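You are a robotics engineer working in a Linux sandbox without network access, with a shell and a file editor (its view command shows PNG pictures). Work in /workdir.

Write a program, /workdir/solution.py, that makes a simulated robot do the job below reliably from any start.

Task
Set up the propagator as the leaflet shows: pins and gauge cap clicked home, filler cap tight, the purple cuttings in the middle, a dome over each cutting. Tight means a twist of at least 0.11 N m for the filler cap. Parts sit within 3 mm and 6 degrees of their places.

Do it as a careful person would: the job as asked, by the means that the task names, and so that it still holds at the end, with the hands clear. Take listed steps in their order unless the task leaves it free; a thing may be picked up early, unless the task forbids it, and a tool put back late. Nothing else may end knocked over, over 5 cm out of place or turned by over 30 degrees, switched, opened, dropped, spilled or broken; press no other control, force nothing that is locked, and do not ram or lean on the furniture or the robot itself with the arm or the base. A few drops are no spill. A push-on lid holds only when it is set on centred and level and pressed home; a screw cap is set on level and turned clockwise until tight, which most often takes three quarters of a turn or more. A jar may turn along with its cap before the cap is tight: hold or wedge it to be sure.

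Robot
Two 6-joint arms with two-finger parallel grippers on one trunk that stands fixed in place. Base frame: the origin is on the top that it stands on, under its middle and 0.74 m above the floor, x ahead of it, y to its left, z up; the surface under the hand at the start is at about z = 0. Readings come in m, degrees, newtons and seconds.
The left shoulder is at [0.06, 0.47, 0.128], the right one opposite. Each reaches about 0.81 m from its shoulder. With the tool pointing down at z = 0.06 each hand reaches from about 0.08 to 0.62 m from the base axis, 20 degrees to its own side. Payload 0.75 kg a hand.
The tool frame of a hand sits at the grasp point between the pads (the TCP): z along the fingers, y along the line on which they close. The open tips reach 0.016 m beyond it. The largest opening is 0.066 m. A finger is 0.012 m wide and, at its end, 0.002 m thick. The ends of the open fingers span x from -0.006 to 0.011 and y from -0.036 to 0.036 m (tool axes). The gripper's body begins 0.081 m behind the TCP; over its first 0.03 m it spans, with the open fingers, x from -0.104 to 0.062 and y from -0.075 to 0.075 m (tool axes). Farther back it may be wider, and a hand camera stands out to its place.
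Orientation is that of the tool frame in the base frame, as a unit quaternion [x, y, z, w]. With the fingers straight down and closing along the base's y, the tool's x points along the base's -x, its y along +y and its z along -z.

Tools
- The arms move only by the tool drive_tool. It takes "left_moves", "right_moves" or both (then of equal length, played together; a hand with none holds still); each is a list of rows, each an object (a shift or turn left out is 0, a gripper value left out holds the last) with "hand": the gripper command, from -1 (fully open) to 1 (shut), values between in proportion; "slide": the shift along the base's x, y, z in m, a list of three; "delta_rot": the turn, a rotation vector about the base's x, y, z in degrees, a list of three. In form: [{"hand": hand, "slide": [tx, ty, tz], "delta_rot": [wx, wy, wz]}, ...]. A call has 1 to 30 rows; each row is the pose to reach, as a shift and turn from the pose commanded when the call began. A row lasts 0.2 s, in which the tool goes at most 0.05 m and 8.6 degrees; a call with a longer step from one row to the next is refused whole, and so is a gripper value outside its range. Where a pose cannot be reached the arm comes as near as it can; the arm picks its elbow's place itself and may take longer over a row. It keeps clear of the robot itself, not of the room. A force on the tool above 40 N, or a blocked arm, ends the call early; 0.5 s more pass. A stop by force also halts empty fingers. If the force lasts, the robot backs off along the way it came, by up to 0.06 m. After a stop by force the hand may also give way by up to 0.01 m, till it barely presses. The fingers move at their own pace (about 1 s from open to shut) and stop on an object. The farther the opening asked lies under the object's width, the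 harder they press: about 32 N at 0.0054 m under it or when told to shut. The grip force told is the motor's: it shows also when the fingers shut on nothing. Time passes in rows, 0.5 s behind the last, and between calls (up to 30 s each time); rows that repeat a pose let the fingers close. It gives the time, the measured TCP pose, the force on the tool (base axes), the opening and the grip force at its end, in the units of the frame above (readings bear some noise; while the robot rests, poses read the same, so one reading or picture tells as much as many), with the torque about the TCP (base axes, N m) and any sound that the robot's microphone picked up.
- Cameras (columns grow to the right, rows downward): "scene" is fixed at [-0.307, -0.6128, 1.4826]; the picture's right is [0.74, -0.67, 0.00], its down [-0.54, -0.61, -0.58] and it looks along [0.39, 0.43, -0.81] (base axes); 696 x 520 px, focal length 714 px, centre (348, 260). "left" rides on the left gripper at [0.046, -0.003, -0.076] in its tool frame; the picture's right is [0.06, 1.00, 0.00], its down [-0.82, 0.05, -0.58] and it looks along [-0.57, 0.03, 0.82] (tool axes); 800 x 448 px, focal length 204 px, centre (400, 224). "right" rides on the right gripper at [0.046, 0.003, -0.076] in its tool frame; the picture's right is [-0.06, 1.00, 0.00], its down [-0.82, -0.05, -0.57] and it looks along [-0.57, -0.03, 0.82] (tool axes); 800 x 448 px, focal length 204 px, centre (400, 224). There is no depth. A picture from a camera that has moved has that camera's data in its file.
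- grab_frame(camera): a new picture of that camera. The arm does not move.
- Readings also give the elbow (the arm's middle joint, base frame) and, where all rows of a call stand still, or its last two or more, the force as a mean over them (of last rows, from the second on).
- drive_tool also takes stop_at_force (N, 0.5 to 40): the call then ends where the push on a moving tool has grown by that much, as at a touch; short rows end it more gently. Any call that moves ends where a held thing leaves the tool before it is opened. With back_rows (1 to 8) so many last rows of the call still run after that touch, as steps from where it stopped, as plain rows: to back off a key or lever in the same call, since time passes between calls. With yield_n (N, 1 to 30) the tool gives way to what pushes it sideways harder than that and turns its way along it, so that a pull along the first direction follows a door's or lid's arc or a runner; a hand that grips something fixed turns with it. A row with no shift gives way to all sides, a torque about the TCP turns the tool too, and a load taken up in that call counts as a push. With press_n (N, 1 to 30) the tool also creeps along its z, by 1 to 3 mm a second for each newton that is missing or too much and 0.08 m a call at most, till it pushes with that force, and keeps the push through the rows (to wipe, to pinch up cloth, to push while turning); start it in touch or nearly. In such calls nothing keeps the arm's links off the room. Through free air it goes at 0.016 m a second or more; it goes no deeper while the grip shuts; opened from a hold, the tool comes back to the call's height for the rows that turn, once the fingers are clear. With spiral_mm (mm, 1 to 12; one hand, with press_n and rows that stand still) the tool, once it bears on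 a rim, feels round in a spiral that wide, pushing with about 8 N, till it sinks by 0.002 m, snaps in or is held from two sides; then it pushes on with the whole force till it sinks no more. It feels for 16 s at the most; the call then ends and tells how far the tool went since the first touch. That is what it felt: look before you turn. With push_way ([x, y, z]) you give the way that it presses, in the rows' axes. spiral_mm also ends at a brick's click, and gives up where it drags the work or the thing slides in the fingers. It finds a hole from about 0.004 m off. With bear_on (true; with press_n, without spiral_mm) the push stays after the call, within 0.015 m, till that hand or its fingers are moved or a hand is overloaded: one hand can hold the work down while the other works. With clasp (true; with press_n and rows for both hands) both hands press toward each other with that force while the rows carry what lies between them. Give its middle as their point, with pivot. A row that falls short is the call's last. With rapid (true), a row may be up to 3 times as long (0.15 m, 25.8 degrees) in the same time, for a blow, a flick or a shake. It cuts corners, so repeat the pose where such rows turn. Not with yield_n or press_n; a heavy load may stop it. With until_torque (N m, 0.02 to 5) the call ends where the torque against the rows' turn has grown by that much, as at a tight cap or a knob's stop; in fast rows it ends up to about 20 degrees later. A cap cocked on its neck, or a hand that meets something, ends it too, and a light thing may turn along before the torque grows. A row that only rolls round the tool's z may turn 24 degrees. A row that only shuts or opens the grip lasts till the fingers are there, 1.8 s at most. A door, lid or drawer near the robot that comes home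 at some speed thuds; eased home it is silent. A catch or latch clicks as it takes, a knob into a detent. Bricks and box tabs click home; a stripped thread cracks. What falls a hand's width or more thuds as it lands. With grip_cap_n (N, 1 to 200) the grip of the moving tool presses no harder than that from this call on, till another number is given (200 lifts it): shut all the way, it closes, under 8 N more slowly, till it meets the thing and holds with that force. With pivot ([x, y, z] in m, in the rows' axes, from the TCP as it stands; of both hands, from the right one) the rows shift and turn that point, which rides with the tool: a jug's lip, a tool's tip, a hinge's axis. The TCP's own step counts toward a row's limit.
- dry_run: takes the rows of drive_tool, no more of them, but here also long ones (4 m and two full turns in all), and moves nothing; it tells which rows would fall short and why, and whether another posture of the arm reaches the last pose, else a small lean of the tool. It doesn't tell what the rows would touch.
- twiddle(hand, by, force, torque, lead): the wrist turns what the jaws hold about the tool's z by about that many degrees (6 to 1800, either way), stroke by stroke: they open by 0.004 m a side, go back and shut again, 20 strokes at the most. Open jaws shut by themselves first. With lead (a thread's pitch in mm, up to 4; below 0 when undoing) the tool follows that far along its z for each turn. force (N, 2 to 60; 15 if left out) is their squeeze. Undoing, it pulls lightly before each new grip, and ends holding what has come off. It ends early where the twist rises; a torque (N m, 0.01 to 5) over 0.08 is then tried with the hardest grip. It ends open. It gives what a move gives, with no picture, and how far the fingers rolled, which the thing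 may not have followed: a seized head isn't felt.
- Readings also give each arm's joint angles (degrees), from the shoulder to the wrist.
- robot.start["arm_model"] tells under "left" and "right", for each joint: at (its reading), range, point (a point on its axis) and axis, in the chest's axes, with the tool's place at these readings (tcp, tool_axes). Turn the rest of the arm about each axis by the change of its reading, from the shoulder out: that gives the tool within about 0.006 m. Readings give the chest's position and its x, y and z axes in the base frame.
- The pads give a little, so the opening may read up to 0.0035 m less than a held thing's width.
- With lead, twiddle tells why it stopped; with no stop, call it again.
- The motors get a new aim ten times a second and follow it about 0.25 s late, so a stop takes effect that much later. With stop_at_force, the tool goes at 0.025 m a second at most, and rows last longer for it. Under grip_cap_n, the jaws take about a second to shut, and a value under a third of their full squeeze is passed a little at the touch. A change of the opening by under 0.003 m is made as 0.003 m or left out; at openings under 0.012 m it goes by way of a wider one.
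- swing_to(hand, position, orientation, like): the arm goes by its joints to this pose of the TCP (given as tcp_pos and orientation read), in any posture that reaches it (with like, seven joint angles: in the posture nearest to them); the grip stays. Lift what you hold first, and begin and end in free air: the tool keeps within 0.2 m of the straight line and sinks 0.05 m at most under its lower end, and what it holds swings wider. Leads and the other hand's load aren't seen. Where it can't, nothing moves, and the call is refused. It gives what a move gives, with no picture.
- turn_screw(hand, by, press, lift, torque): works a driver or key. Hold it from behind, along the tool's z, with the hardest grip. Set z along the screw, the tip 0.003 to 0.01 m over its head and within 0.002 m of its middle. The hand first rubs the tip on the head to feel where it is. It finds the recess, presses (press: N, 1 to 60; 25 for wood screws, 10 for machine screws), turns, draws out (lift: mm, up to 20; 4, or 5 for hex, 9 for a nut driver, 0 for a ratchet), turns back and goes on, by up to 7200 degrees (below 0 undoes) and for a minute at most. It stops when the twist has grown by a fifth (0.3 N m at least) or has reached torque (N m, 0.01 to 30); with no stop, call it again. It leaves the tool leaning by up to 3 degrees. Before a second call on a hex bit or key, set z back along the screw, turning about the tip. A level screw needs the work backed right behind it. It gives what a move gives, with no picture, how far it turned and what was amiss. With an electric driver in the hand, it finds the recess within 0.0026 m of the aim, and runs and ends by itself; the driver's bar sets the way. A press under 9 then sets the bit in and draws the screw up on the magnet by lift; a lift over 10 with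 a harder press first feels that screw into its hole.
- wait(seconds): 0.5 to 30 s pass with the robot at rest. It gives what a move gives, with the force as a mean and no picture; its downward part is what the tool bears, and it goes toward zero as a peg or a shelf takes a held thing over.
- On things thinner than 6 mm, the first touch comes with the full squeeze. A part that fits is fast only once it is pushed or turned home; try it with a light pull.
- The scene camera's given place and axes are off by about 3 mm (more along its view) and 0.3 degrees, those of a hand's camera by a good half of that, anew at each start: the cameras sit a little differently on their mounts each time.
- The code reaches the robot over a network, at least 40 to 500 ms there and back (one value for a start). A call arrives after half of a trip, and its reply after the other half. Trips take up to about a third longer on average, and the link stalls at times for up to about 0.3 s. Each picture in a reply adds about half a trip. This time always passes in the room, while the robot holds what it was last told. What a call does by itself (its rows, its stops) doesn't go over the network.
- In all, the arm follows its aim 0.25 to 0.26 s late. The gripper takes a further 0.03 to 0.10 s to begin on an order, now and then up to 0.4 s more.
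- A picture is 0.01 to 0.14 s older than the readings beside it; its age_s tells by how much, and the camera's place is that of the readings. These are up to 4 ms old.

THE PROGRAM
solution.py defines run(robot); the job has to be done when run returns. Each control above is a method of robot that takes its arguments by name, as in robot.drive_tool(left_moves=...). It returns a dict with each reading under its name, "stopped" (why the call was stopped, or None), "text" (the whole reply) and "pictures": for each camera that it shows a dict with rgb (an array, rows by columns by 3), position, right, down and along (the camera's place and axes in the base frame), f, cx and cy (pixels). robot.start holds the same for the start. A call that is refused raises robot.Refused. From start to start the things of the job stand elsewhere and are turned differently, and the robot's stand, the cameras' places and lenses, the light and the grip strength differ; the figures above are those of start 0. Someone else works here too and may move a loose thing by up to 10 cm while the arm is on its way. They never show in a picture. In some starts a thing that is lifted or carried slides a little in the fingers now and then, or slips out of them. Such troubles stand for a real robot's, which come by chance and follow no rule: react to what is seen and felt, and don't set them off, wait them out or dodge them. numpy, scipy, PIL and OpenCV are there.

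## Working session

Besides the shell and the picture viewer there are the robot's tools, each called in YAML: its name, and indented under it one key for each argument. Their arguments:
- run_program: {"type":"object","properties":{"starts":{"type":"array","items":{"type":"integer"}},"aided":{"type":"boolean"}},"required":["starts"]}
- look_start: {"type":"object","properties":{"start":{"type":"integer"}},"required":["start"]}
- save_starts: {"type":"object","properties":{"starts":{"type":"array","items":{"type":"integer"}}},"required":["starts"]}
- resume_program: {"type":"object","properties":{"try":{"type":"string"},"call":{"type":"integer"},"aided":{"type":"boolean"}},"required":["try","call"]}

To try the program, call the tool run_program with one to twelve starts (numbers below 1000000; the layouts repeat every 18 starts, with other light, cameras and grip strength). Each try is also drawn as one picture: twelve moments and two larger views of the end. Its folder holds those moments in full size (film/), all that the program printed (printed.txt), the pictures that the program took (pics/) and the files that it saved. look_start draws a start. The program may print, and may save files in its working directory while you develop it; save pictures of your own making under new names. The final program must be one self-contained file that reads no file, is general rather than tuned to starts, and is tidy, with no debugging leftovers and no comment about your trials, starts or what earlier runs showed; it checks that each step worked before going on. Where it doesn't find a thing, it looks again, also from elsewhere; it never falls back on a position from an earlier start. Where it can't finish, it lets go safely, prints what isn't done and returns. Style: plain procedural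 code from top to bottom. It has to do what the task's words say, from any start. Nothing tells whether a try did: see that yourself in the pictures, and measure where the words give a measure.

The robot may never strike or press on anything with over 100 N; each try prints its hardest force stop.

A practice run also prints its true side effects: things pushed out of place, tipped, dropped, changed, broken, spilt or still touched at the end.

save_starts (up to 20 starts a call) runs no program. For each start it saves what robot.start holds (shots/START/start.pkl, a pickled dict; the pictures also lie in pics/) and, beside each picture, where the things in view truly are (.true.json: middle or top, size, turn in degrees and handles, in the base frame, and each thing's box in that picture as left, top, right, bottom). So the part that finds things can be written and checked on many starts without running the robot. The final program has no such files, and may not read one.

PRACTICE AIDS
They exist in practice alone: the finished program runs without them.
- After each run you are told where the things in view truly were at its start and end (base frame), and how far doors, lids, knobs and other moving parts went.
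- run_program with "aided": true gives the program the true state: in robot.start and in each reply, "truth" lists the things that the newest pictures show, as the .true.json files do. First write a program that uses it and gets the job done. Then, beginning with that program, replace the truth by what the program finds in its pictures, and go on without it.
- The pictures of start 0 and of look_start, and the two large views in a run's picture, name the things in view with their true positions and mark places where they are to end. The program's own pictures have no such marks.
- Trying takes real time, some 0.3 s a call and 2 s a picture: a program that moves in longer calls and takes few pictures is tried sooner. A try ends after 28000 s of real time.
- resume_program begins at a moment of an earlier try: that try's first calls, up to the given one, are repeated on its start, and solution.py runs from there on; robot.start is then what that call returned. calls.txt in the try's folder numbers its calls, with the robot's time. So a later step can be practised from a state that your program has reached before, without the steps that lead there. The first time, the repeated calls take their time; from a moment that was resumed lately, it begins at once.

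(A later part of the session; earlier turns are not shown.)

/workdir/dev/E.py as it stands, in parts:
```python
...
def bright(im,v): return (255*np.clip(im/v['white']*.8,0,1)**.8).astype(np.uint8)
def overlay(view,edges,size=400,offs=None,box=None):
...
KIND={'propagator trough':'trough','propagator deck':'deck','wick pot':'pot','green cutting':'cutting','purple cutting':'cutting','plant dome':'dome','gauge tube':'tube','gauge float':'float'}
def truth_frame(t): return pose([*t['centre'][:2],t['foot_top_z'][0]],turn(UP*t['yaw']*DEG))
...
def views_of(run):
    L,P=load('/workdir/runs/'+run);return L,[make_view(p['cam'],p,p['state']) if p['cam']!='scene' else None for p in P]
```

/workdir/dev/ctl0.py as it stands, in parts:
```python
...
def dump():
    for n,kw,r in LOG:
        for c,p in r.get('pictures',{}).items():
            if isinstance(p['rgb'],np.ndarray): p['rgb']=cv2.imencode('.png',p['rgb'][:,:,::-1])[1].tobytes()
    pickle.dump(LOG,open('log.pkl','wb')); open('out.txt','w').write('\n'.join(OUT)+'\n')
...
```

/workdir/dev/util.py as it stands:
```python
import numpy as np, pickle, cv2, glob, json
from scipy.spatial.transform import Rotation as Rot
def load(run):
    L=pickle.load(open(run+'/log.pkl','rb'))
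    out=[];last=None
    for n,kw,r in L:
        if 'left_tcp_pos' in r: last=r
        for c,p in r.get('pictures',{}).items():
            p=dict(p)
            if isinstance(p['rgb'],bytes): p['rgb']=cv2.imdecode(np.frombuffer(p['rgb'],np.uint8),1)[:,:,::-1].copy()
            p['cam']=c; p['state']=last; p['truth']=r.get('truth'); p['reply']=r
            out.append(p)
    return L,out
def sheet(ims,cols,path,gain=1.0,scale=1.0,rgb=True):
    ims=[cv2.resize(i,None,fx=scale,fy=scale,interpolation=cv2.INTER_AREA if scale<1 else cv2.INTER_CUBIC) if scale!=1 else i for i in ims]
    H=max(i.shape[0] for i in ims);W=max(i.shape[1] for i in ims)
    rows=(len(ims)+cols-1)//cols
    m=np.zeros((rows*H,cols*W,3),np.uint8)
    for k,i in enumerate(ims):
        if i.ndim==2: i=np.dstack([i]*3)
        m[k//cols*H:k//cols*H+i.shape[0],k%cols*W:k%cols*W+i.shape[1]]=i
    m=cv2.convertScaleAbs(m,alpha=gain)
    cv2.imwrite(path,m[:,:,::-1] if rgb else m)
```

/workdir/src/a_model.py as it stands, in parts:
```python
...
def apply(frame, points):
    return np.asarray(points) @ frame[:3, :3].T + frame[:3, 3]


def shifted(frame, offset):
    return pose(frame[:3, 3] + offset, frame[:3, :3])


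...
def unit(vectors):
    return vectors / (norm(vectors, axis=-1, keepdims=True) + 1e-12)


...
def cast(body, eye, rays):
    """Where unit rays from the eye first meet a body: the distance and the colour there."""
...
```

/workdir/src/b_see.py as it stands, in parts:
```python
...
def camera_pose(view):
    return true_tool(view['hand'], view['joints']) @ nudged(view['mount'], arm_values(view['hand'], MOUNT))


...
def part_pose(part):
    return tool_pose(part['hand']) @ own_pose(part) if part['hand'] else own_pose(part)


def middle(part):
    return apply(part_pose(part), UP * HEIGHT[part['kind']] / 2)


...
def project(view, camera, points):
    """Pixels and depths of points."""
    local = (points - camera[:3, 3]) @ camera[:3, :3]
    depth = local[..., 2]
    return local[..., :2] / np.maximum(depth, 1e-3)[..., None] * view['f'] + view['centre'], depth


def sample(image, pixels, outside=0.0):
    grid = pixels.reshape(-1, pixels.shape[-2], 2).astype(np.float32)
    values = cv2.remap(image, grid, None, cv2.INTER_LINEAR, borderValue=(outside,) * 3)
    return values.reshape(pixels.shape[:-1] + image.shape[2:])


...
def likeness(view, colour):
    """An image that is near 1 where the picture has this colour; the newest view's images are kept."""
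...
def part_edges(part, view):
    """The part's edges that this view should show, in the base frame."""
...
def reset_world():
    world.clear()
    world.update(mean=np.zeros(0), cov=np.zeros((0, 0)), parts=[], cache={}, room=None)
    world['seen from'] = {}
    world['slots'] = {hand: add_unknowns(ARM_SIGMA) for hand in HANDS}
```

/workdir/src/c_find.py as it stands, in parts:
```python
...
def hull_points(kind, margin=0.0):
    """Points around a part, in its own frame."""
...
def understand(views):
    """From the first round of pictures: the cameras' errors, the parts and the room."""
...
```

```bash
cd /workdir; cat src/c_find.py; cat dev/ctl0.py; cat dev/E.py; cat dev/t5.py
```

```text
# ---------------------------------------------------------------- finding things

COUNT = {'deck': 1, 'trough': 1, 'pin': 2, 'filler cap': 1, 'tube': 1, 'float': 1, 'gauge cap': 1,
         'pot': 4, 'cutting': 4, 'dome': 4}
# The tilts of its axis at which a part can rest on the table.
TILTS = {'deck': [0], 'trough': [0], 'pin': [90], 'filler cap': [0], 'tube': [0, 86], 'float': [0, 90],
         'gauge cap': [0, 90], 'pot': [0, 68], 'cutting': [0, 90], 'dome': [0, 90]}
RACKED = ('cutting', 'float')
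CELL = 2 * MM
TABLE_X, TABLE_Y = np.arange(-0.06, 0.66, CELL), np.arange(-0.42, 0.72, CELL)


def resting(kind, tilt, yaw=0.0, place=(0, 0)):
    """The pose of a part on the table with its middle over a place."""
    axes = turn(UP * yaw) @ turn([0, tilt * DEG, 0])
    size = SHAPE[kind]['size'][SHAPE[kind]['colour'] != 'hole']
    lowest = (size[:, 1:3] * np.cos(tilt * DEG) - size[:, 3:5] * np.sin(tilt * DEG)).min() if tilt else 0
    return pose([*(place - axes[:2, 2] * HEIGHT[kind] / 2), -lowest], axes)


def resting_doubt(kind, tilt, across):
    if tilt:
        return doubt(across, 0.3, 1.5, 2.5 * across)
    return doubt(across, 3, 0.7, 1) if kind in RACKED else doubt(across, 0.05, 0.1, 0.5 * across)


def floor_maps(views, layers):
    """For each (colour, height): how well the views agree that this colour is at that height over the table."""
    sums = {layer: np.zeros((2, len(TABLE_X), len(TABLE_Y)), np.float32) for layer in layers}
    for view in views:
        camera = camera_pose(view)
        for colour, height in layers:
            plane = np.column_stack([[0, CELL, 0], [CELL, 0, 0], [TABLE_X[0], TABLE_Y[0], height] - camera[:3, 3]])
            lens = np.array([[view['f'], 0, view['centre'][0]], [0, view['f'], view['centre'][1]], [0, 0, 1]])
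            mapping = lens @ camera[:3, :3].T @ plane
            free, like = (cv2.warpPerspective(image, mapping, (len(TABLE_Y), len(TABLE_X)),
                                              flags=cv2.INTER_LINEAR | cv2.WARP_INVERSE_MAP)
                          for image in (view['free'], np.clip(likeness(view, colour), -2, 2)))
            dx, dy, dz = TABLE_X[:, None] - camera[0, 3], TABLE_Y - camera[1, 3], height - camera[2, 3]
            ahead = dx * camera[0, 2] + dy * camera[1, 2] + dz * camera[2, 2] > 0
            weight = free * ahead / (dx ** 2 + dy ** 2 + dz ** 2) ** 1.5
            sums[colour, height] += [like * weight, weight]
    return {layer: total / (weight + 5) for layer, (total, weight) in sums.items()}


def cross_sections(kind, tilt):
    """For each colour of a resting part: (colour, height) and a stencil of its widest cross-section."""
    frame, sections = resting(kind, tilt), {}
    count = int(np.hypot(HEIGHT[kind] / 2, RADIUS[kind]) / CELL) + 6
    x, y = np.mgrid[-count:count + 1, -count:count + 1] * CELL
    for body in filter(None, (SHAPE[kind], CLEAR_SHAPE.get(kind))):
        for colour in set(body['colour']) - {'hole', 'side', 'leaf', 'rim'}:
            size = body['size'][body['colour'] == colour]
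            height = apply(frame, UP * size[size[:, 3:].sum(1).argmax(), 1:3].mean())[2]
            own = {key: values[np.isin(body['colour'], (colour, 'hole'))] for key, values in body.items()}
            inside = contains(own, apply(inverse(frame), np.dstack([x, y, height + 0 * x])))
            around = ndimage.binary_dilation(inside, iterations=4) & ~ndimage.binary_dilation(inside)
            sections[colour, round(height, 3)] = (inside / inside.sum() - around / around.sum()).astype(np.float32)
    return sections


def sightings(views, kinds, near=None):
    """Poses (kind, tilt, frame) at which the views show the colour and footprint of a part."""
    stances = {(kind, tilt): cross_sections(kind, tilt) for kind in kinds for tilt in TILTS[kind]}
    maps, found = floor_maps(views, {layer for sections in stances.values() for layer in sections}), []
    for (kind, tilt), sections in stances.items():
        long = SHAPE[kind]['box'].any()
        yaws = np.arange(0, 180, 2.0) if long else np.arange(0, 360, 15.0) if tilt else [0.0]
        best, best_yaw = np.zeros((2, len(TABLE_X), len(TABLE_Y)), np.float32)
        for yaw in yaws:
            score = np.mean([cv2.filter2D(maps[layer], -1, ndimage.rotate(stencil, yaw, reshape=False, order=1))
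                             for layer, stencil in sections.items()], 0)
            best_yaw, best = np.where(score > best, yaw, best_yaw), np.maximum(score, best)
        if near is not None:
            best *= np.hypot(TABLE_X[:, None] - near[0], TABLE_Y - near[1]) < 0.2
        peaks = np.argwhere((best == ndimage.maximum_filter(best, 13)) & (best > 0.13))
        for i, j in sorted(peaks, key=lambda peak: -best[tuple(peak)])[:1 if long else COUNT[kind] + 4]:
            yaw = best_yaw[i, j]
            for yaw in [yaw - 180] if kind == 'trough' else [yaw, yaw - 180] if tilt or long else [0]:
                found.append((kind, tilt, resting(kind, tilt, yaw * DEG, (TABLE_X[i], TABLE_Y[j]))))
    return found


def remember():
    return world['mean'].copy(), world['cov'].copy()


def recall(memory):
    world['mean'], world['cov'] = memory[0].copy(), memory[1].copy()


def clearest_views(part, views, most):
    """The nearest views that have the part's middle in the open."""
    ranked = []
    for view in views:
        camera = camera_pose(view)
        pixel, depth = project(view, camera, middle(part)[None])
        if depth[0] > 0.02 and sample(view['free'], pixel)[0]:
            ranked.append((norm(middle(part) - camera[:3, 3]), len(ranked), view))
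    return [view for _, _, view in sorted(ranked)[:most]]


def try_sighting(kind, tilt, frame, views):
    """How well a sighting's whole shape fits the views, and its sharpened pose. The belief stays as it was."""
    memory, shares = remember(), []
    part = new_part(kind, frame, resting_doubt(kind, tilt, 2))
    for view in clearest_views(part, views, 4):
        begin_view(view)
        shares.append(match(view, part, (2, 1.5), least=0.4))
        if len(shares) == 2 and max(share or 0 for share in shares) < 0.25:
            break
    frame, shares = own_pose(part), sorted(share for share in shares if share is not None)
    recall(memory)
    return np.mean(shares[-3:]) * (1 if len(shares) > 1 else 0.8) if shares else 0.0, frame


def overlap(part, other):
    """Whether two parts claim the same spot on the table."""
    if 'trough' in (part['kind'], other['kind']) or 'deck' in (part['kind'], other['kind']):
        return part['kind'] == other['kind']
    return norm(middle(part) - middle(other)) < 0.7 * (RADIUS[part['kind']] + RADIUS[other['kind']]) + 8 * MM


def leaf_colour(part, views):
    """'purple' or 'green', by the colour around a cutting's leaves."""
    spots = apply(part_pose(part), np.mgrid[-8:9:4, -8:9:4, 65:96:5].reshape(3, -1).T * MM)
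    votes = np.zeros(2)
    for view in clearest_views(part, views, 4):
        pixels = project(view, camera_pose(view), spots)[0]
        votes += [sample(likeness(view, colour), pixels).mean() for colour in ('purple', 'leaf')]
    return 'purple' if votes[0] > votes[1] else 'green'


def missing_kinds():
    return [kind for kind in COUNT if sum(part['kind'] == kind for part in world['parts']) < COUNT[kind]]


def find_parts(views, kinds, near=None):
    """Add the missing parts of these kinds that the views show, the best fitting first."""
    tried = [(*try_sighting(*sighting, views), *sighting[:2]) for sighting in sightings(views, kinds, near)]
    for quality, frame, kind, tilt in sorted(tried, key=lambda entry: -entry[0]):
        if quality > 0.42 and kind in missing_kinds():
            part = new_part(kind, frame, resting_doubt(kind, tilt, 1.5))
            if not any(overlap(part, other) for other in world['parts']):
                part.update(quality=quality, leaves=leaf_colour(part, views) if kind == 'cutting' else None)
                world['parts'].append(part)


def calibrate_on_deck(views):
    """Bring the cameras' first large errors down by the deck alone, always taking the best view next."""
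    seeds = []
    for view in [view for view in views if view['hand'] == 'left'][:4]:
        for kind, tilt, frame in sightings([view], ['deck']):
            memory = remember()
            part = new_part(kind, frame, doubt(15, 0.05, 0.1, 3))
            share = match(view, part, (5, 3, 2, 1.5)) or 0
            seeds.append((share * np.sqrt(len(part_edges(part, view)['pixels'])), len(seeds), frame))
            recall(memory)
    if not seeds:
        return False
    deck = new_part('deck', max(seeds)[2], doubt(15, 0.05, 0.1, 3))
    for hand in HANDS:
        waiting = [view for view in views if view['hand'] == hand]
        while waiting:
            gains = []
            for view in waiting:
                memory = remember()
                share = match(view, deck, (5, 3, 2, 1.5)) or 0
                gains.append((share > 0.5) * share ** 3 * np.sqrt(len(part_edges(deck, view)['pixels'])))
                recall(memory)
            if max(gains) == 0:
                break
            view = waiting.pop(int(np.argmax(gains)))
            begin_view(view)
            match(view, deck, (5, 3, 2, 1.5), least=0.5)
    return True


def refine(view, parts, reach=0.4):
    """Match the nearer of these parts in a view."""
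    begin_view(view)
    eye = camera_pose(view)[:3, 3]
    for part in sorted(parts, key=lambda part: norm(middle(part) - eye) - RADIUS[part['kind']]):
        if norm(middle(part) - eye) < reach:
            match(view, part, (2, 1.5), least=0.55)


# ---------------------------------------------------------------- the room left by other things

VOXEL = 5 * MM
ROOM_CORNER, ROOM_SIZE = np.array([-0.1, -0.5, 0.0]), (150, 250, 30)


def carve_room(views):
    """The distance to whatever else stands on the table: space that no view shows to be empty."""
    centres = ROOM_CORNER + VOXEL * (np.indices(ROOM_SIZE).reshape(3, ROOM_SIZE[0], -1).transpose(1, 2, 0) + 0.5)
    bare = np.argwhere(floor_maps(views, [('table', 0.0)])['table', 0.0] > 0.7)
    rim = cv2.convexHull(bare.astype(np.int32))[:, 0] * CELL + [TABLE_X[0], TABLE_Y[0]]
    rim = np.vstack([segment([*a, 0], [*b, 0], 0.01)[:, :3] for a, b in zip(rim, np.roll(rim, 1, 0))])
    empty, filled = np.zeros((2,) + centres.shape[:2], np.float32)
    for view in views:
        camera = camera_pose(view)
        telling = np.zeros_like(view['free'])
        for value, points in [(1, rim)] + [(0, apply(part_pose(part), hull_points(part['kind'], 3 * MM)))
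                                           for part in world['parts']]:
            pixels, depth = project(view, camera, points)
            if (depth > 0.01).sum() > 2:
                cv2.fillConvexPoly(telling, cv2.convexHull(pixels[depth > 0.01].astype(np.int32)), value)
        table = cv2.erode(likeness(view, 'table'), np.ones((2, 2)))
        pixels, depth = project(view, camera, centres)
        weight = (depth > 0.01) / np.maximum(norm(centres - camera[:3, 3], axis=2) / 0.3, 1) ** 3
        empty += weight * sample(table, pixels)
        filled += weight * sample((1 - table) * telling * view['free'], pixels)
    solid = ((filled > 1.0) & (empty < 0.25)).reshape(ROOM_SIZE)
    solid = np.logical_and.accumulate(ndimage.binary_closing(np.pad(solid, 2, 'edge'))[2:-2, 2:-2, 2:-2], 2)
    solid = ndimage.binary_opening(solid, np.ones((2, 2, 1)))
    world['room'] = (ndimage.distance_transform_edt(~solid) - 0.5) * VOXEL


def hull_points(kind, margin=0.0):
    """Points around a part, in its own frame."""
    points = []
    for body in filter(None, (SHAPE[kind], CLEAR_SHAPE.get(kind))):
        for colour, is_box, (x, z0, z1, a, b) in zip(body['colour'], body['box'], body['size']):
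            if colour == 'hole':
                continue
            for z in np.linspace(z0 - margin, z1 + margin, int((z1 - z0) / 0.02) + 2):
                if is_box:
                    points += [[along, side * (b + margin), z] for along in np.linspace(-a - margin, a + margin, 19)
                               for side in (-1, 0, 1)]
                else:
                    radius = np.interp(z, (z0, z1), (a, b)) + margin + (colour == 'leaf') * 4 * MM
                    points += list(circle(x, z, radius, 0.012)[:, :3])
    return np.array(points)


def understand(views):
    """From the first round of pictures: the cameras' errors, the parts and the room."""
    for view in views:
        match(view, None, (10, 5, 2, 1.5) if view is views[0] or view['hand'] != last else (2, 1.5), least=0.6)
        last = view['hand']
    for view in views:
        mask_fingers(view)
    if not calibrate_on_deck(views):
        return
    for _ in range(2):
        find_parts(views, missing_kinds())
        for view in views:
            refine(view, world['parts'])
    carve_room(views)
import numpy as np, cv2, pickle
from scipy.spatial.transform import Rotation as Rot
LOG=[]; OUT=[]
def say(*a): OUT.append(' '.join(str(np.round(x,4)) if isinstance(x,(np.ndarray,float)) else str(x) for x in a))
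def dump():
    for n,kw,r in LOG:
        for c,p in r.get('pictures',{}).items():
            if isinstance(p['rgb'],np.ndarray): p['rgb']=cv2.imencode('.png',p['rgb'][:,:,::-1])[1].tobytes()
    pickle.dump(LOG,open('log.pkl','wb')); open('out.txt','w').write('\n'.join(OUT)+'\n')
W={}
def call(name,**kw):
    r=getattr(W['robot'],name)(**kw)
    LOG.append((name,kw,{k:(v if k!='pictures' else {c:dict(p) for c,p in v.items()}) for k,v in r.items()}))
    if 'time' in r: W['last']=r
    if r.get('truth'): W['truth']=r['truth']
    extra=[l for l in r['text'].split('\n') if not l.startswith(('time','left_','right_','chest','left joints','right joints','taken'))]
    if extra: say('   [%d %s]'%(len(LOG)-1,name),extra)
    return r
def ori(yaw,pitch=0.0,roll=0.0):
    return (Rot.from_euler('z',yaw,degrees=True)*Rot.from_euler('x',roll,degrees=True)*Rot.from_euler('y',180-pitch,degrees=True)).as_matrix()
def ik(h,p,R):
    w=p-0.1997*R[:,2]-SH[h];q0=np.arctan2(w[1],w[0]);r=np.hypot(w[0],w[1]);D=np.hypot(r,w[2]);L1=np.hypot(.05955,.3)
    if D>0.603: raise ValueError('reach %.3f'%D)
    phi=np.arctan2(r,w[2]);q1=phi-np.arccos((L1**2+D*D-.09)/(2*L1*D))-np.arctan2(.05955,.3);f=phi+np.arccos((.09+D*D-L1**2)/(.6*D))
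    M=Rot.from_euler('ZY',[q0,f]).as_matrix().T@R
    q3=np.arctan2(M[1,2],M[0,2]);q4=np.arccos(M[2,2]);q5=np.arctan2(M[2,1],-M[2,0])
    return np.array([q0,q1,f-q1,q3,q4,q5])
CAL={'left':(np.radians([-0.09,-0.6,-0.48,-0.68,-0.2,0.18]),np.radians([0,.01,.1,-.12,-.17,-.09])),'right':(np.radians([-0.62,-0.76,0.06,1.05,0.97,1.01]),np.radians([0,.03,.05,.04,-.4,-.08]))}
def err(h,q): return CAL[h][0]+CAL[h][1]*grav(h,q)
def qnow(h):
    q=qfine(h,W['last']);return q+err(h,q)
def now(h): return fk(h,qnow(h))
def band(h,q):
    g=grav(h,q)
    return np.radians([0,.16+.172*g[1],.1*g[2],.7*g[3],.7*g[4],0]),np.radians([.12,.4+.109*abs(g[1]),.3,.14,.22,.15])
CMD={};BIAS={}
def sync(h,p=None,R=None):
    if p is None: p,R=now(h)
    q=ik(h,np.array(p),R);q=q-err(h,q);q=q-band(h,q)[0];x,M=fk(h,q)
    call('swing_to',hand=h,position=x.tolist(),orientation=Rot.from_matrix(M).as_quat().tolist())
    CMD[h]=(x,M);BIAS[h]=np.zeros(6)
def drive(h,p,R=None,step=0.025,hand=None,learn=True,**kw):
    p0,R0=now(h);p=np.array(p,float);R=R0 if R is None else R
    rv=Rot.from_matrix(R@R0.T).as_rotvec()
    n=int(np.ceil(max(np.linalg.norm(p-p0)/step,np.linalg.norm(rv)/0.09,1e-3)))
    ts=np.arange(1,n+1)/n
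    if n>1: ts=np.r_[ts[:-1],1-.45/n,1-.12/n,1]
    qs=[qfine(h,W['last'])];poses=[];s=np.zeros(6)
    for t in ts:
        q=ik(h,p0+t*(p-p0),Rot.from_rotvec(rv*t).as_matrix()@R0);q=q-err(h,q)
        s=np.clip(s+(q-qs[-1])/np.radians(.1),-1,1);qs.append(q)
        b,d=band(h,q);poses.append(fk(h,q-b+d*s-BIAS[h]))
    poses.append(poses[-1])
    fine=[];x0,M0=CMD[h]
    for x,M in poses:
        v=Rot.from_matrix(M@M0.T).as_rotvec();k=int(max(np.linalg.norm(x-x0)/.045,np.linalg.norm(v)/.14))+1
        fine+=[(x0+(x-x0)*i/k,Rot.from_rotvec(v*i/k).as_matrix()@M0) for i in range(1,k+1)];x0,M0=x,M
    poses=fine
    while poses:
        x0,M0=CMD[h]
        rows=[dict(slide=(x-x0).tolist(),delta_rot=Rot.from_matrix(M@M0.T).as_rotvec(degrees=True).tolist()) for x,M in poses[:30]]
        if hand is not None:
            for r in rows: r['hand']=hand
        r=call('drive_tool',**{h+'_moves':rows},**kw);CMD[h]=poses[:30][-1];poses=poses[30:]
        if r['stopped']: say('STOP',r['stopped']);break
    e=qfine(h,r)-qs[-1]
    if learn: BIAS[h]+=0.4*np.clip(e,-.01,.01)
    return now(h)[0]-p
def go(h,p,R=None,tol=0.001,tries=5,**kw):
    R=now(h)[1] if R is None else R;es=[]
    for i in range(tries):
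        e=drive(h,p,R,**kw);es.append((e*1e3).round(1).tolist())
        if np.linalg.norm(e*[1,1,.6])<tol: break
    say('go',h,np.array(p),es)
def grip(h,w,**kw):
    r=call('drive_tool',**{h+'_moves':[dict(hand=float(np.clip(1-2*w/0.066,-1,1)))]*2},**kw)
    say('grip',w,r[h+'_width'],r[h+'_grip_force']);return r
def snap(c): return call('grab_frame',camera=c)['pictures'][c]
def run(robot):
    W['robot']=robot;W['last']=robot.start;LOG.append(('start',{},dict(robot.start)))
    try: main()
    except Exception:
        import traceback; say(traceback.format_exc()); print(traceback.format_exc()[-300:])
    dump()
import sys,os,time
from util import load,sheet,pickle,glob,json
for f in sorted(glob.glob('/workdir/src/[a-z]_*.py')): exec(compile(open(f).read(),f,'exec'))
np.set_printoptions(suppress=True,linewidth=200,precision=2)
def bright(im,v): return (255*np.clip(im/v['white']*.8,0,1)**.8).astype(np.uint8)
def overlay(view,edges,size=400,offs=None,box=None):
    u=edges['pixels']
    if len(u)==0: return np.zeros((size,size,3),np.uint8)
    c=(u.min(0)+u.max(0))/2;r=(u.max(0)-u.min(0)).max()/2+8
    if box is not None: c,r=box
    S=size/2/r;M=np.array([[S,0,size/2-S*c[0]],[0,S,size/2-S*c[1]]])
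    im=bright(cv2.warpAffine(view['rgb'],M,(size,size),flags=cv2.INTER_CUBIC),view)
    for k,(p,n,i) in enumerate(zip(u,edges['normals'],edges['inside'])):
        q=p*S+M[:,2];col=(255,255,0) if i=='' else (0,255,255) if i in('ring','clear') else (255,0,255)
        cv2.circle(im,tuple(np.round(q*16).astype(int)),20,col,-1,cv2.LINE_AA,4)
    return im
KIND={'propagator trough':'trough','propagator deck':'deck','wick pot':'pot','green cutting':'cutting','purple cutting':'cutting','plant dome':'dome','gauge tube':'tube','gauge float':'float'}
def truth_frame(t): return pose([*t['centre'][:2],t['foot_top_z'][0]],turn(UP*t['yaw']*DEG))
def lying(c,yaw,kind): 
    R=turn(UP*yaw*DEG)@turn([0,np.pi/2,0]);return pose(np.array([c[0],c[1],RADIUS[kind]])-R[:,2]*HEIGHT[kind]/2,R)
def views_of(run):
    L,P=load('/workdir/runs/'+run);return L,[make_view(p['cam'],p,p['state']) if p['cam']!='scene' else None for p in P]
from E import *
def check(L):
    T={}
    for n,kw,r in L:
        for t in r.get('truth') or []: T[(t['name'],tuple(t['centre']))]=t
    o=[]
    for p in world['parts']:
        c=[t for t in T.values() if KIND.get(t['name'])==p['kind']];m=middle(p);F=part_pose(p)
        if c:
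            t=min(c,key=lambda t:norm(t['centre']-m));e=(m-t['centre'])*1e3
            o.append('%s%s q%.2f e(%.1f %.1f %.1f)'%(p['kind'],'' if p['leaves'] is None else '' if p['leaves'] in t['name'] else ' WRONGCOLOUR',p['quality'],*e)+(' yaw %.1f'%((np.arctan2(F[1,0],F[0,0])/DEG-t['yaw']+180)%360-180) if p['kind'] in('deck','trough') else ''))
        else: o.append('%s q%.2f at %s ax %s'%(p['kind'],p['quality'],np.round(m*1e3),F[:3,2]))
    print('; '.join(o),'MISSING',missing_kinds())
def roomimg():
    h=(world['room']<0).sum(2)*5;im=cv2.applyColorMap(np.clip(h*1.7,0,255).astype(np.uint8),cv2.COLORMAP_JET)[:,:,::-1];im[h==0]=255
    im=cv2.resize(im[::-1,::-1],None,fx=3,fy=3,interpolation=0).copy()
    for p in world['parts']:
        q=(apply(part_pose(p),hull_points(p['kind']))-ROOM_CORNER)/VOXEL*3
        cv2.polylines(im,[cv2.convexHull(np.c_[750-q[:,1],450-q[:,0]].astype(np.int32))],True,(0,0,0))
    return im
if __name__=='__main__':
    ims=[]
    for run in sys.argv[1:]:
        reset_world();L,V=views_of(run);V=[v for v in V[3:] if v];t=time.time();understand(V);print(run,round(time.time()-t));check(L)
        for h in HANDS: print(h,arm_values(h,OFFSET)/DEG,arm_values(h,FLEX)/DEG,arm_values(h,MOUNT)*1e3)
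        ims.append(roomimg())
    sheet(ims,2,'../v/a.png')
```

```bash
cd /workdir; cat dev/util.py dev/expB.py dev/expA.py dev/s0.py; ls runs; cat runs/009*/calls.txt | head -40
```

```text
import numpy as np, pickle, cv2, glob, json
from scipy.spatial.transform import Rotation as Rot
def load(run):
    L=pickle.load(open(run+'/log.pkl','rb'))
    out=[];last=None
    for n,kw,r in L:
        if 'left_tcp_pos' in r: last=r
        for c,p in r.get('pictures',{}).items():
            p=dict(p)
            if isinstance(p['rgb'],bytes): p['rgb']=cv2.imdecode(np.frombuffer(p['rgb'],np.uint8),1)[:,:,::-1].copy()
            p['cam']=c; p['state']=last; p['truth']=r.get('truth'); p['reply']=r
            out.append(p)
    return L,out
def sheet(ims,cols,path,gain=1.0,scale=1.0,rgb=True):
    ims=[cv2.resize(i,None,fx=scale,fy=scale,interpolation=cv2.INTER_AREA if scale<1 else cv2.INTER_CUBIC) if scale!=1 else i for i in ims]
    H=max(i.shape[0] for i in ims);W=max(i.shape[1] for i in ims)
    rows=(len(ims)+cols-1)//cols
    m=np.zeros((rows*H,cols*W,3),np.uint8)
    for k,i in enumerate(ims):
        if i.ndim==2: i=np.dstack([i]*3)
        m[k//cols*H:k//cols*H+i.shape[0],k%cols*W:k%cols*W+i.shape[1]]=i
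    m=cv2.convertScaleAbs(m,alpha=gain)
    cv2.imwrite(path,m[:,:,::-1] if rgb else m)
for h in CAL: CAL[h]=(np.zeros(6),np.zeros(6))
SURVEY={'right':[(.25,.0,.22,90,15),(.3,-.05,.2,45,20),(.27,-.05,.24,0,0),(.15,-.14,.22,0,-10),(.18,-.2,.2,120,0),(.33,-.25,.2,90,0),(.38,-.14,.2,0,0),(.46,-.2,.2,0,15),(.42,-.08,.2,70,15)],
'left':[(.27,.2,.2,0,0),(.16,.2,.22,0,-10),(.2,.17,.2,-90,0),(.32,.1,.17,-60,15),(.38,.2,.22,0,0),(.46,.22,.2,0,15),(.36,.3,.2,-100,0),(.26,.33,.17,-140,-10),(.3,.45,.22,-90,0),(.28,.52,.22,0,0),(.43,.5,.22,0,0),(.35,.5,.2,80,0)]}
def main():
    sync('left',[0.33,0.45,0.27],ori(0));sync('right')
    for h in ('right','left'):
        for x,y,z,a,b in SURVEY[h]:
            go(h,[x,y,z],ori(a,b),tries=1,step=.04);snap(h)
        if h=='right': go(h,[.3,-.47,.25],ori(0),tries=1,step=.04)
    go(h,[.15,.15,.2],ori(-90),tries=1,step=.04)
    for s in ([-.15,-.15,-.1],[-.15,-.15,.1],[-.1,-.15,-.1],[-.05,-.15,-.17],[-.1,-.1,-.17],[0,.25,-.17],[-.05,.17,-.17]):
        say(s,call('dry_run',left_moves=[dict(slide=s)])['text'])
def T(name,near=None):
    c=[t for t in W['truth'] if t['name']==name]
    if near is not None: c.sort(key=lambda t:np.linalg.norm(np.array(t['centre'][:2])-near[:2]))
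    return c[0] if c else None
def tell(name,near=None):
    t=T(name,near);say('TRUTH',name,None if t is None else (t['centre'],t['yaw'],t['tilt'],t['foot_top_z']))
def st(h):
    r=W['last'];say('   at',now(h)[0],'F',r[h+'_wrist_force'],'w',r[h+'_width'])
DZ=0.002
def main():
    h='left'
    sync('right',[0.35,-0.3,0.25],ori(45));sync('left',[0.25,0.2,0.2],ori(-3))
    grip(h,0.036)
    go(h,[0.232,0.192,0.07],ori(-3),tries=2);snap(h);tell('propagator deck')
    go(h,[0.232,0.192,0.021+DZ],tries=3);snap(h);st(h)
    grip(h,0.0);snap(h);tell('propagator deck');st(h)
    go(h,[0.232,0.192,0.13],ori(-3),tries=2);snap(h);tell('propagator deck');st(h)
    go(h,[0.347,0.169,0.13],ori(9),tries=2);snap(h);tell('propagator deck');st(h)
    go(h,[0.347,0.169,0.095],ori(9),tries=4);snap(h);tell('propagator deck');tell('propagator trough');st(h)
    snap('scene')
    for z in (0.085,0.08,0.075,0.072):
        go(h,[0.347,0.169,z],ori(9),tries=1,learn=False);snap(h);tell('propagator deck');tell('propagator trough');st(h)
    grip(h,0.034)
    go(h,[0.347,0.169,0.15],ori(9),tries=1);snap(h);tell('propagator deck');tell('propagator trough');st(h)
    go(h,[0.3,0.169,0.1],ori(9,40),tries=1);snap(h)
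    go(h,[0.3,0.169,0.2],ori(9,0),tries=1)
from E import *
import E
CAL0={'left':([-0.09,-0.6,-0.48,-0.68,-0.2,0.18],[0,.01,.1,-.12,-.17,0]),'right':([-0.62,-0.76,0.06,1.05,0.97,1.01],[0,.03,.05,.04,-.4,0])}
def start0():
    reset_world()
    for h in HANDS:
        s=world['slots'][h];world['mean'][s[OFFSET]]=np.array(CAL0[h][0])*DEG;world['mean'][s[FLEX]]=np.array(CAL0[h][1])*DEG
    T=json.load(open('/workdir/shots/0/pics/000_scene.true.json'))['things']
    for t in T: world['parts'].append(new_part(KIND[t['name']],truth_frame(t),doubt(1,.3 if t['foot_top_z'][0] else .05,.05,1)))
    world['parts']+=[new_part('filler cap',pose([.285,.502,0]),doubt(3,.05,.05,1)),new_part('pin',lying([.143,-.148],-140,'pin'),doubt(2,.2,1,4)),new_part('pin',lying([.169,-.065],183,'pin'),doubt(3,.2,1,6))]
def feed(V,log=None,kinds=None):
    for i,v in enumerate(V):
        if v is None: continue
        begin_view(v);match(v,None,(10,5,2,1.5) if world['cov'][world['slots'][v['hand']][MOUNT][0]].max()>1e-6 else (2,1.5),.6)
        v.update(make_view(v['hand'],v['pic'],v['pic']['state']))
        C=camera_pose(v)[:3,3];o=[]
        for p in sorted(world['parts'],key=lambda p:norm(middle(p)-C)-RADIUS[p['kind']]):
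            if norm(middle(p)-C)>.4 or (kinds and p['kind'] not in kinds): continue
            s=match(v,p,least=.5)
            if s is not None:
                o.append((p['kind'],round(s,2)))
                if log is not None and s>.4:
                    e=part_edges(p,v);off,c=edge_offsets(v,e,2);log.append((v,p,e,off,c,apply(inverse(own_pose(p)),e['points']),norm(middle(p)-C),own_pose(p),camera_pose(v)))
        if log is None: print(i,v['hand'],*['%s:%.2f'%x for x in o])
def vs(run):
    L,P=load('/workdir/runs/'+run);return [dict(make_view(p['cam'],p,p['state']),pic=p) if p['cam']!='scene' else None for p in P]
def cal():
    for h in HANDS: print(h,arm_values(h,OFFSET)/DEG,arm_values(h,FLEX)/DEG,arm_values(h,MOUNT)*1e3)
if __name__=='__main__':
    start0();t=time.time()
    feed(vs('010_start0')[3:]);cal();print(time.time()-t)
    for p in world['parts']: print(p['kind'],world['mean'][p['slots']]*[1e3,1e3,1e3,57.3,57.3,57.3])
002_start0
003_start0
003_start3
004_start0
004_start3
005_start0
006_start0
007_start0
008_start0
009_start0
010_start0
010_start15
010_start5
010_start8
1 2.2 s swing_to
2 3.6 s swing_to
3 5.2 s drive_tool
4 7.9 s drive_tool
5 9.1 s drive_tool
6 9.4 s grab_frame
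7 11.3 s drive_tool
8 12.5 s drive_tool
9 13.7 s drive_tool
10 14.0 s grab_frame
11 15.7 s drive_tool
12 16.1 s grab_frame
13 18.6 s drive_tool
14 19.9 s drive_tool
15 20.1 s grab_frame
16 22.7 s drive_tool
17 23.9 s drive_tool
18 24.1 s grab_frame
19 26.1 s drive_tool
20 27.3 s drive_tool
21 28.4 s drive_tool
22 28.8 s grab_frame
23 29.1 s grab_frame
24 30.5 s drive_tool
25 30.8 s grab_frame
26 32.1 s drive_tool
27 32.5 s grab_frame
28 33.9 s drive_tool
29 34.1 s grab_frame
30 35.6 s drive_tool
31 35.9 s grab_frame
32 38.3 s drive_tool
33 40.5 s drive_tool
34 40.8 s grab_frame
35 43.9 s drive_tool
36 44.2 s grab_frame
37 47.4 s drive_tool
```

View /workdir/v/a.png

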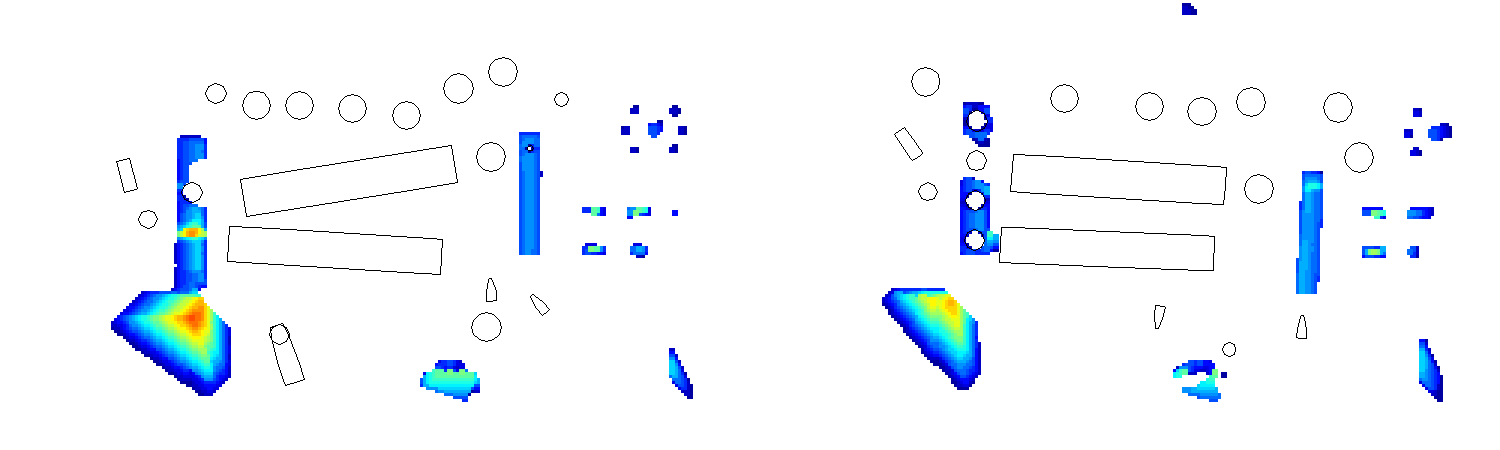

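View /workdir/start0/pics/000_scene.png

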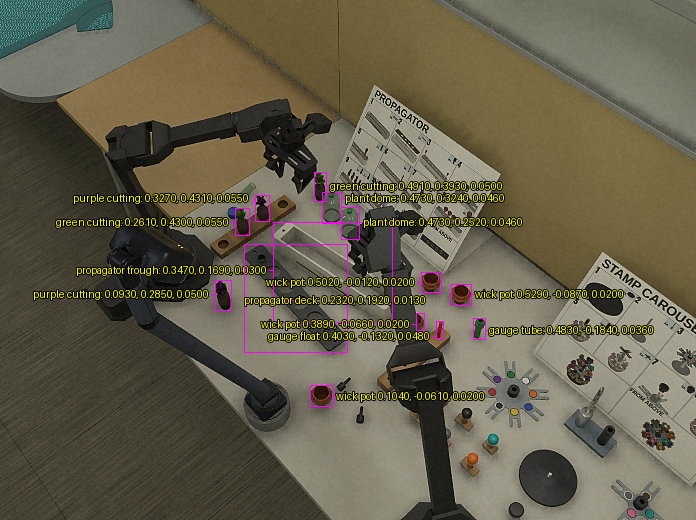

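```bash
cd /workdir/dev; export OPENBLAS_NUM_THREADS=1
cat > t6.py <<'E'
from t5 import *
# calibrate once and store
for run in sys.argv[1:]:
    reset_world();L,V=views_of(run);V=[v for v in V[3:] if v];understand(V)
    world['cache']={};pickle.dump((dict(world),V,[(n,kw,{k:v for k,v in r.items() if k=='truth'}) for n,kw,r in L]),open('/tmp/w_%s.pkl'%run,'wb'))
E
cat >> E.py <<'E'
def loadw(run):
    w,V,L=pickle.load(open('/tmp/w_%s.pkl'%run,'rb'));world.clear();world.update(w)
    T={}
    for n,kw,r in L:
        for t in r.get('truth') or []: T[(t['name'],tuple(t['centre']))]=t
    return V,L,list(T.values())
def crops(V,point,n=4,size=220,rad=.06,colour=None,part=None):
    point=np.array(point,float);out=[]
    c=[]
    for v in V:
        C=camera_pose(v);u,d=project(v,C,point[None])
        if d[0]>.02 and sample(v['free'],u)[0]: c.append((norm(point-C[:3,3]),len(c),v,u[0],d[0]))
    for _,_,v,u,d in sorted(c)[:n]:
        r=rad*v['f']/d;S=size/2/r;M=np.array([[S,0,size/2-S*u[0]],[0,S,size/2-S*u[1]]])
        if part is not None: im=overlay(v,part_edges(part,v),size,box=(u,r))
        elif colour: im=np.dstack([(255*np.clip(cv2.warpAffine(likeness(v,colour),M,(size,size)),0,1)).astype(np.uint8)]*3)
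        else: im=bright(cv2.warpAffine(v['rgb'],M,(size,size),flags=cv2.INTER_CUBIC),v)
        out.append(im)
    return out+[np.zeros((size,size,3),np.uint8)]*(n-len(out))
E
(python t6.py 010_start0 010_start5 & python t6.py 010_start8 010_start15; wait)
cat > t7.py <<'E'
from E import *
ims=[]
for run in ('010_start0','010_start5','010_start8','010_start15'):
    V,L,T=loadw(run)
    t=[t for t in T if t['name']=='gauge float'][0]
    ims+=crops(V,t['centre'],4,180)+crops(V,t['centre'],4,180,colour='red')
sheet(ims,8,'../v/a.png')
E
python t7.py
```

```text
(no output)
```

View /workdir/v/a.png

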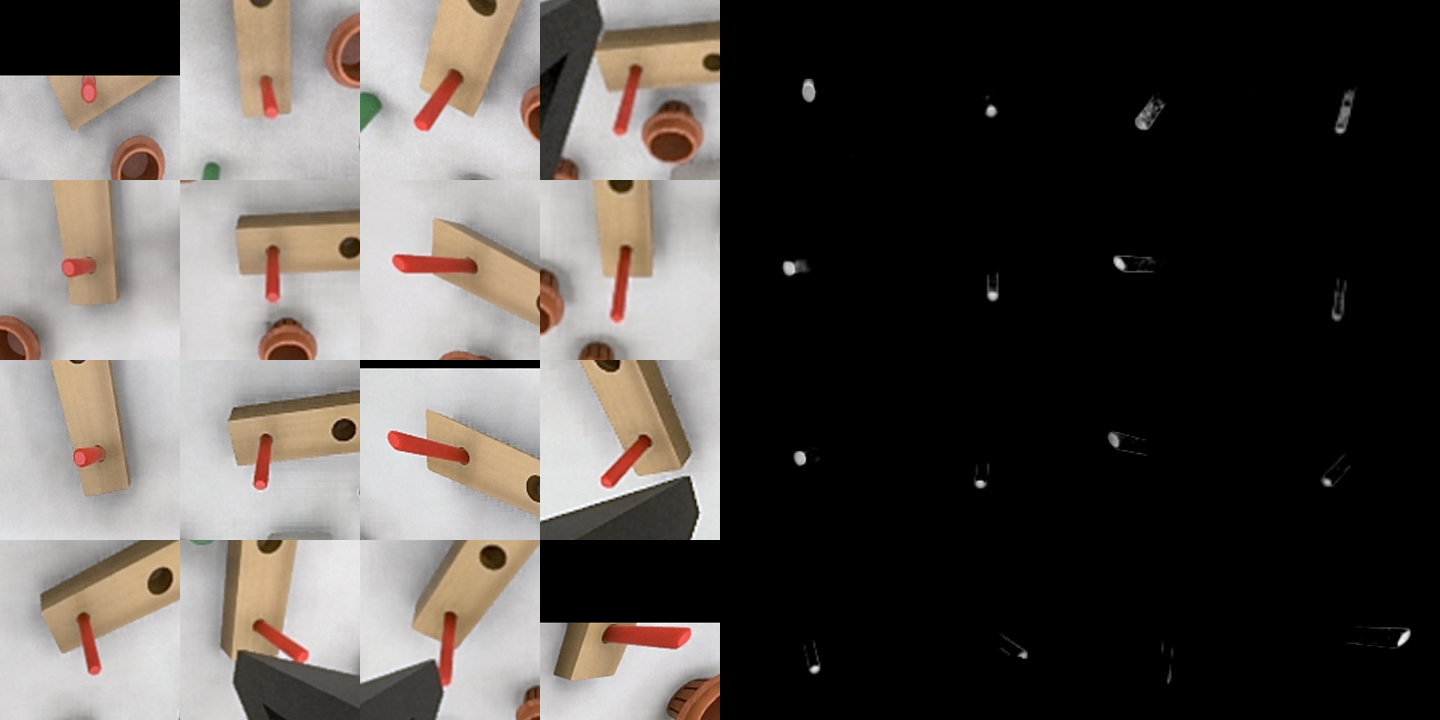

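```bash
cd /workdir/dev; export OPENBLAS_NUM_THREADS=1
cat > t7.py <<'E'
from E import *
from collections import defaultdict
def stats(v,frame,kind,zr=None):
    C=camera_pose(v);pts=apply(frame,hull_points(kind));u,d=project(v,C,pts)
    if d.min()<.03 or d.mean()>.3: return
    lo=np.maximum(u.min(0).astype(int),0);hi=np.minimum(u.max(0).astype(int),[799,447])
    if (hi-lo).min()<4: return
    X,Y=np.meshgrid(np.arange(lo[0],hi[0]),np.arange(lo[1],hi[1]))
    rays=unit(np.c_[(np.c_[X.ravel(),Y.ravel()]-v['centre'])/v['f'],np.ones(X.size)])@C[:3,:3].T
    B=inverse(frame);eye=apply(B,C[:3,3]);r=rays@B[:3,:3].T;dep,col=cast(SHAPE[kind],eye,r);z=(eye+r*dep[:,None])[:,2]
    likeness(v,'table');lg=world['cache']['logs'][Y,X]
    for c in set(col)-{''}:
        m=((col==c)&(z>(zr or 0))).reshape(X.shape)&(v['free'][Y,X]>0);m=ndimage.binary_erosion(m)
        l=lg[m];yield c,np.c_[l[:,0]-l[:,1],l[:,2]-l[:,1],l.mean(1)]
for run in ('010_start0','010_start5','010_start8','010_start15'):
    V,L,T=loadw(run);S=defaultdict(list)
    for p in world['parts']:
        if p['kind'] in('cutting','float','deck','trough') : continue
        for v in V:
            for c,s in stats(v,part_pose(p),p['kind']): S[p['kind']+' '+c].append(s)
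    d=[p for p in world['parts'] if p['kind']=='tube'][0];e=middle(d)-[t for t in T if t['name']=='gauge tube'][0]['centre']
    for t in T:
        k=KIND.get(t['name'])
        if k in('cutting','float') and t['tilt']<20:
            for v in V:
                for c,s in stats(v,shifted(truth_frame(t),e*[1,1,0]*(k=='float')),k,.03): S[t['name']+' '+c].append(s)
    print(run)
    for k,s in sorted(S.items()):
        s=np.vstack(s)
        if len(s)>30 and k.split()[-1] in('red','orange','leaf','brown','green'): print('  %-22s'%k,*np.percentile(s,[10,50,90],axis=0).T)
E
python t7.py
cat > t8.py <<'E'
from E import *
ims=[]
for run,pts in (('010_start0',[(.093,.285,.05),(.261,.43,.055)]),('010_start8',[(.026,.318,.05),None]),('010_start15',[(.429,.563,.05)])):
    V,L,T=loadw(run)
    for p in pts:
        if p is None: p=[t for t in T if 'cutting' in t['name'] and t['tilt']>20][0]['centre'];print(p,[t for t in T if 'cutting' in t['name'] and t['tilt']>20])
        ims+=crops(V,p,3,160,.07)+crops(V,p,2,160,.07,colour='brown')+crops(V,p,2,160,.07,colour='purple')+crops(V,p,2,160,.07,colour='leaf')
sheet(ims,9,'../v/a.png')
E
python t8.py
```

```text
010_start0
  dome green             [-0.7  -0.63 -0.47] [-0.58 -0.51 -0.4 ] [-1.02 -0.74 -0.53]
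  gauge cap green        [-0.61 -0.46  0.22] [-0.5  -0.37  0.21] [-1.37 -0.79 -0.55]
  gauge float red        [0.68 1.2  1.3 ] [-0.38 -0.2  -0.03] [-1.2  -0.99 -0.48]
  green cutting brown    [0.11 0.15 0.19] [-0.24 -0.17 -0.11] [-1.48 -1.32 -1.12]
  green cutting leaf     [-0.41 -0.26  0.11] [-1.89 -1.16 -0.  ] [-1.97 -1.35 -0.05]
  pot orange             [0.38 0.6  0.75] [-0.6  -0.41 -0.17] [-1.68 -1.   -0.57]
  purple cutting brown   [0.11 0.15 0.2 ] [-0.24 -0.16 -0.08] [-1.56 -1.32 -1.13]
  purple cutting leaf    [-0.    0.33  0.81] [-0.06  0.29  0.83] [-2.04 -1.32 -0.05]
  tube green             [-0.7  -0.57 -0.32] [-0.6  -0.5  -0.33] [-1.15 -0.96 -0.7 ]
010_start5
  dome green             [-0.71 -0.64 -0.49] [-0.59 -0.53 -0.43] [-1.   -0.73 -0.55]
  gauge cap green        [-0.58 -0.48 -0.17] [-0.5  -0.4  -0.18] [-1.2  -0.81 -0.52]
  gauge float red        [0.23 1.01 1.33] [-0.38 -0.25 -0.02] [-1.29 -0.98 -0.32]
  green cutting brown    [0.01 0.16 0.2 ] [-0.32 -0.18 -0.12] [-1.54 -1.29 -0.42]
  green cutting leaf     [-0.38 -0.14  0.11] [-1.91 -0.47  0.02] [-1.93 -1.18  0.12]
  pot orange             [0.43 0.61 0.79] [-0.61 -0.43 -0.17] [-1.8  -1.09 -0.59]
  purple cutting brown   [0.11 0.16 0.21] [-0.26 -0.16 -0.01] [-1.48 -1.24 -0.44]
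  purple cutting leaf    [-0.    0.29  0.81] [-0.1   0.22  0.83] [-1.9  -1.15  0.04]
  tube green             [-0.72 -0.6  -0.39] [-0.62 -0.53 -0.39] [-1.33 -1.07 -0.83]
010_start8
  dome green             [-0.69 -0.62 -0.46] [-0.62 -0.53 -0.39] [-1.01 -0.72 -0.53]
  gauge cap green        [-0.59 -0.53 -0.44] [-0.51 -0.4  -0.34] [-0.69 -0.56 -0.47]
  gauge float red        [0.81 1.28 1.34] [-0.46 -0.28 -0.11] [-1.3  -1.1  -0.68]
  green cutting brown    [0.14 0.18 0.23] [-0.3  -0.21 -0.16] [-1.49 -1.31 -1.17]
  green cutting leaf     [-0.36 -0.23  0.14] [-1.92 -1.13 -0.03] [-1.97 -1.34 -0.37]
  pot orange             [0.5  0.64 0.87] [-0.66 -0.48 -0.25] [-1.89 -1.24 -0.7 ]
  purple cutting brown   [0.14 0.18 0.22] [-0.29 -0.21 -0.13] [-1.55 -1.4  -1.2 ]
  purple cutting leaf    [0.   0.41 0.83] [-0.11  0.27  0.77] [-2.2  -1.31 -0.31]
  tube green             [-0.77 -0.61 -0.39] [-0.67 -0.55 -0.4 ] [-1.24 -1.   -0.76]
010_start15
  dome green             [-0.66 -0.6  -0.39] [-0.59 -0.47 -0.35] [-1.03 -0.66 -0.52]
  gauge cap green        [-0.44 -0.33 -0.17] [-0.4  -0.32 -0.2 ] [-1.15 -0.67 -0.41]
  gauge float red        [0.83 1.27 1.34] [-0.46 -0.28 -0.14] [-1.32 -1.08 -0.7 ]
  green cutting brown    [0.04 0.14 0.18] [-0.23 -0.16 -0.06] [-1.48 -1.24 -0.67]
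  green cutting leaf     [-0.35 -0.23  0.11] [-1.94 -1.05 -0.01] [-1.9  -1.25 -0.06]
  pot orange             [0.49 0.62 0.82] [-0.66 -0.45 -0.27] [-1.83 -1.08 -0.66]
  purple cutting brown   [0.11 0.17 0.2 ] [-0.25 -0.19 -0.1 ] [-1.51 -1.35 -1.09]
  purple cutting leaf    [0.   0.26 0.79] [-0.19  0.14  0.78] [-1.86 -1.13  0.08]
  tube green             [-0.75 -0.56 -0.27] [-0.7  -0.49 -0.3 ] [-1.35 -0.96 -0.64]
[0.262, 0.444, 0.015] [{'name': 'purple cutting', 'centre': [0.262, 0.444, 0.015], 'size': [0.031, 0.031, 0.099], 'yaw': 95.0, 'tilt': 90, 'foot_top_z': [-0.007, 0.037]}]
```

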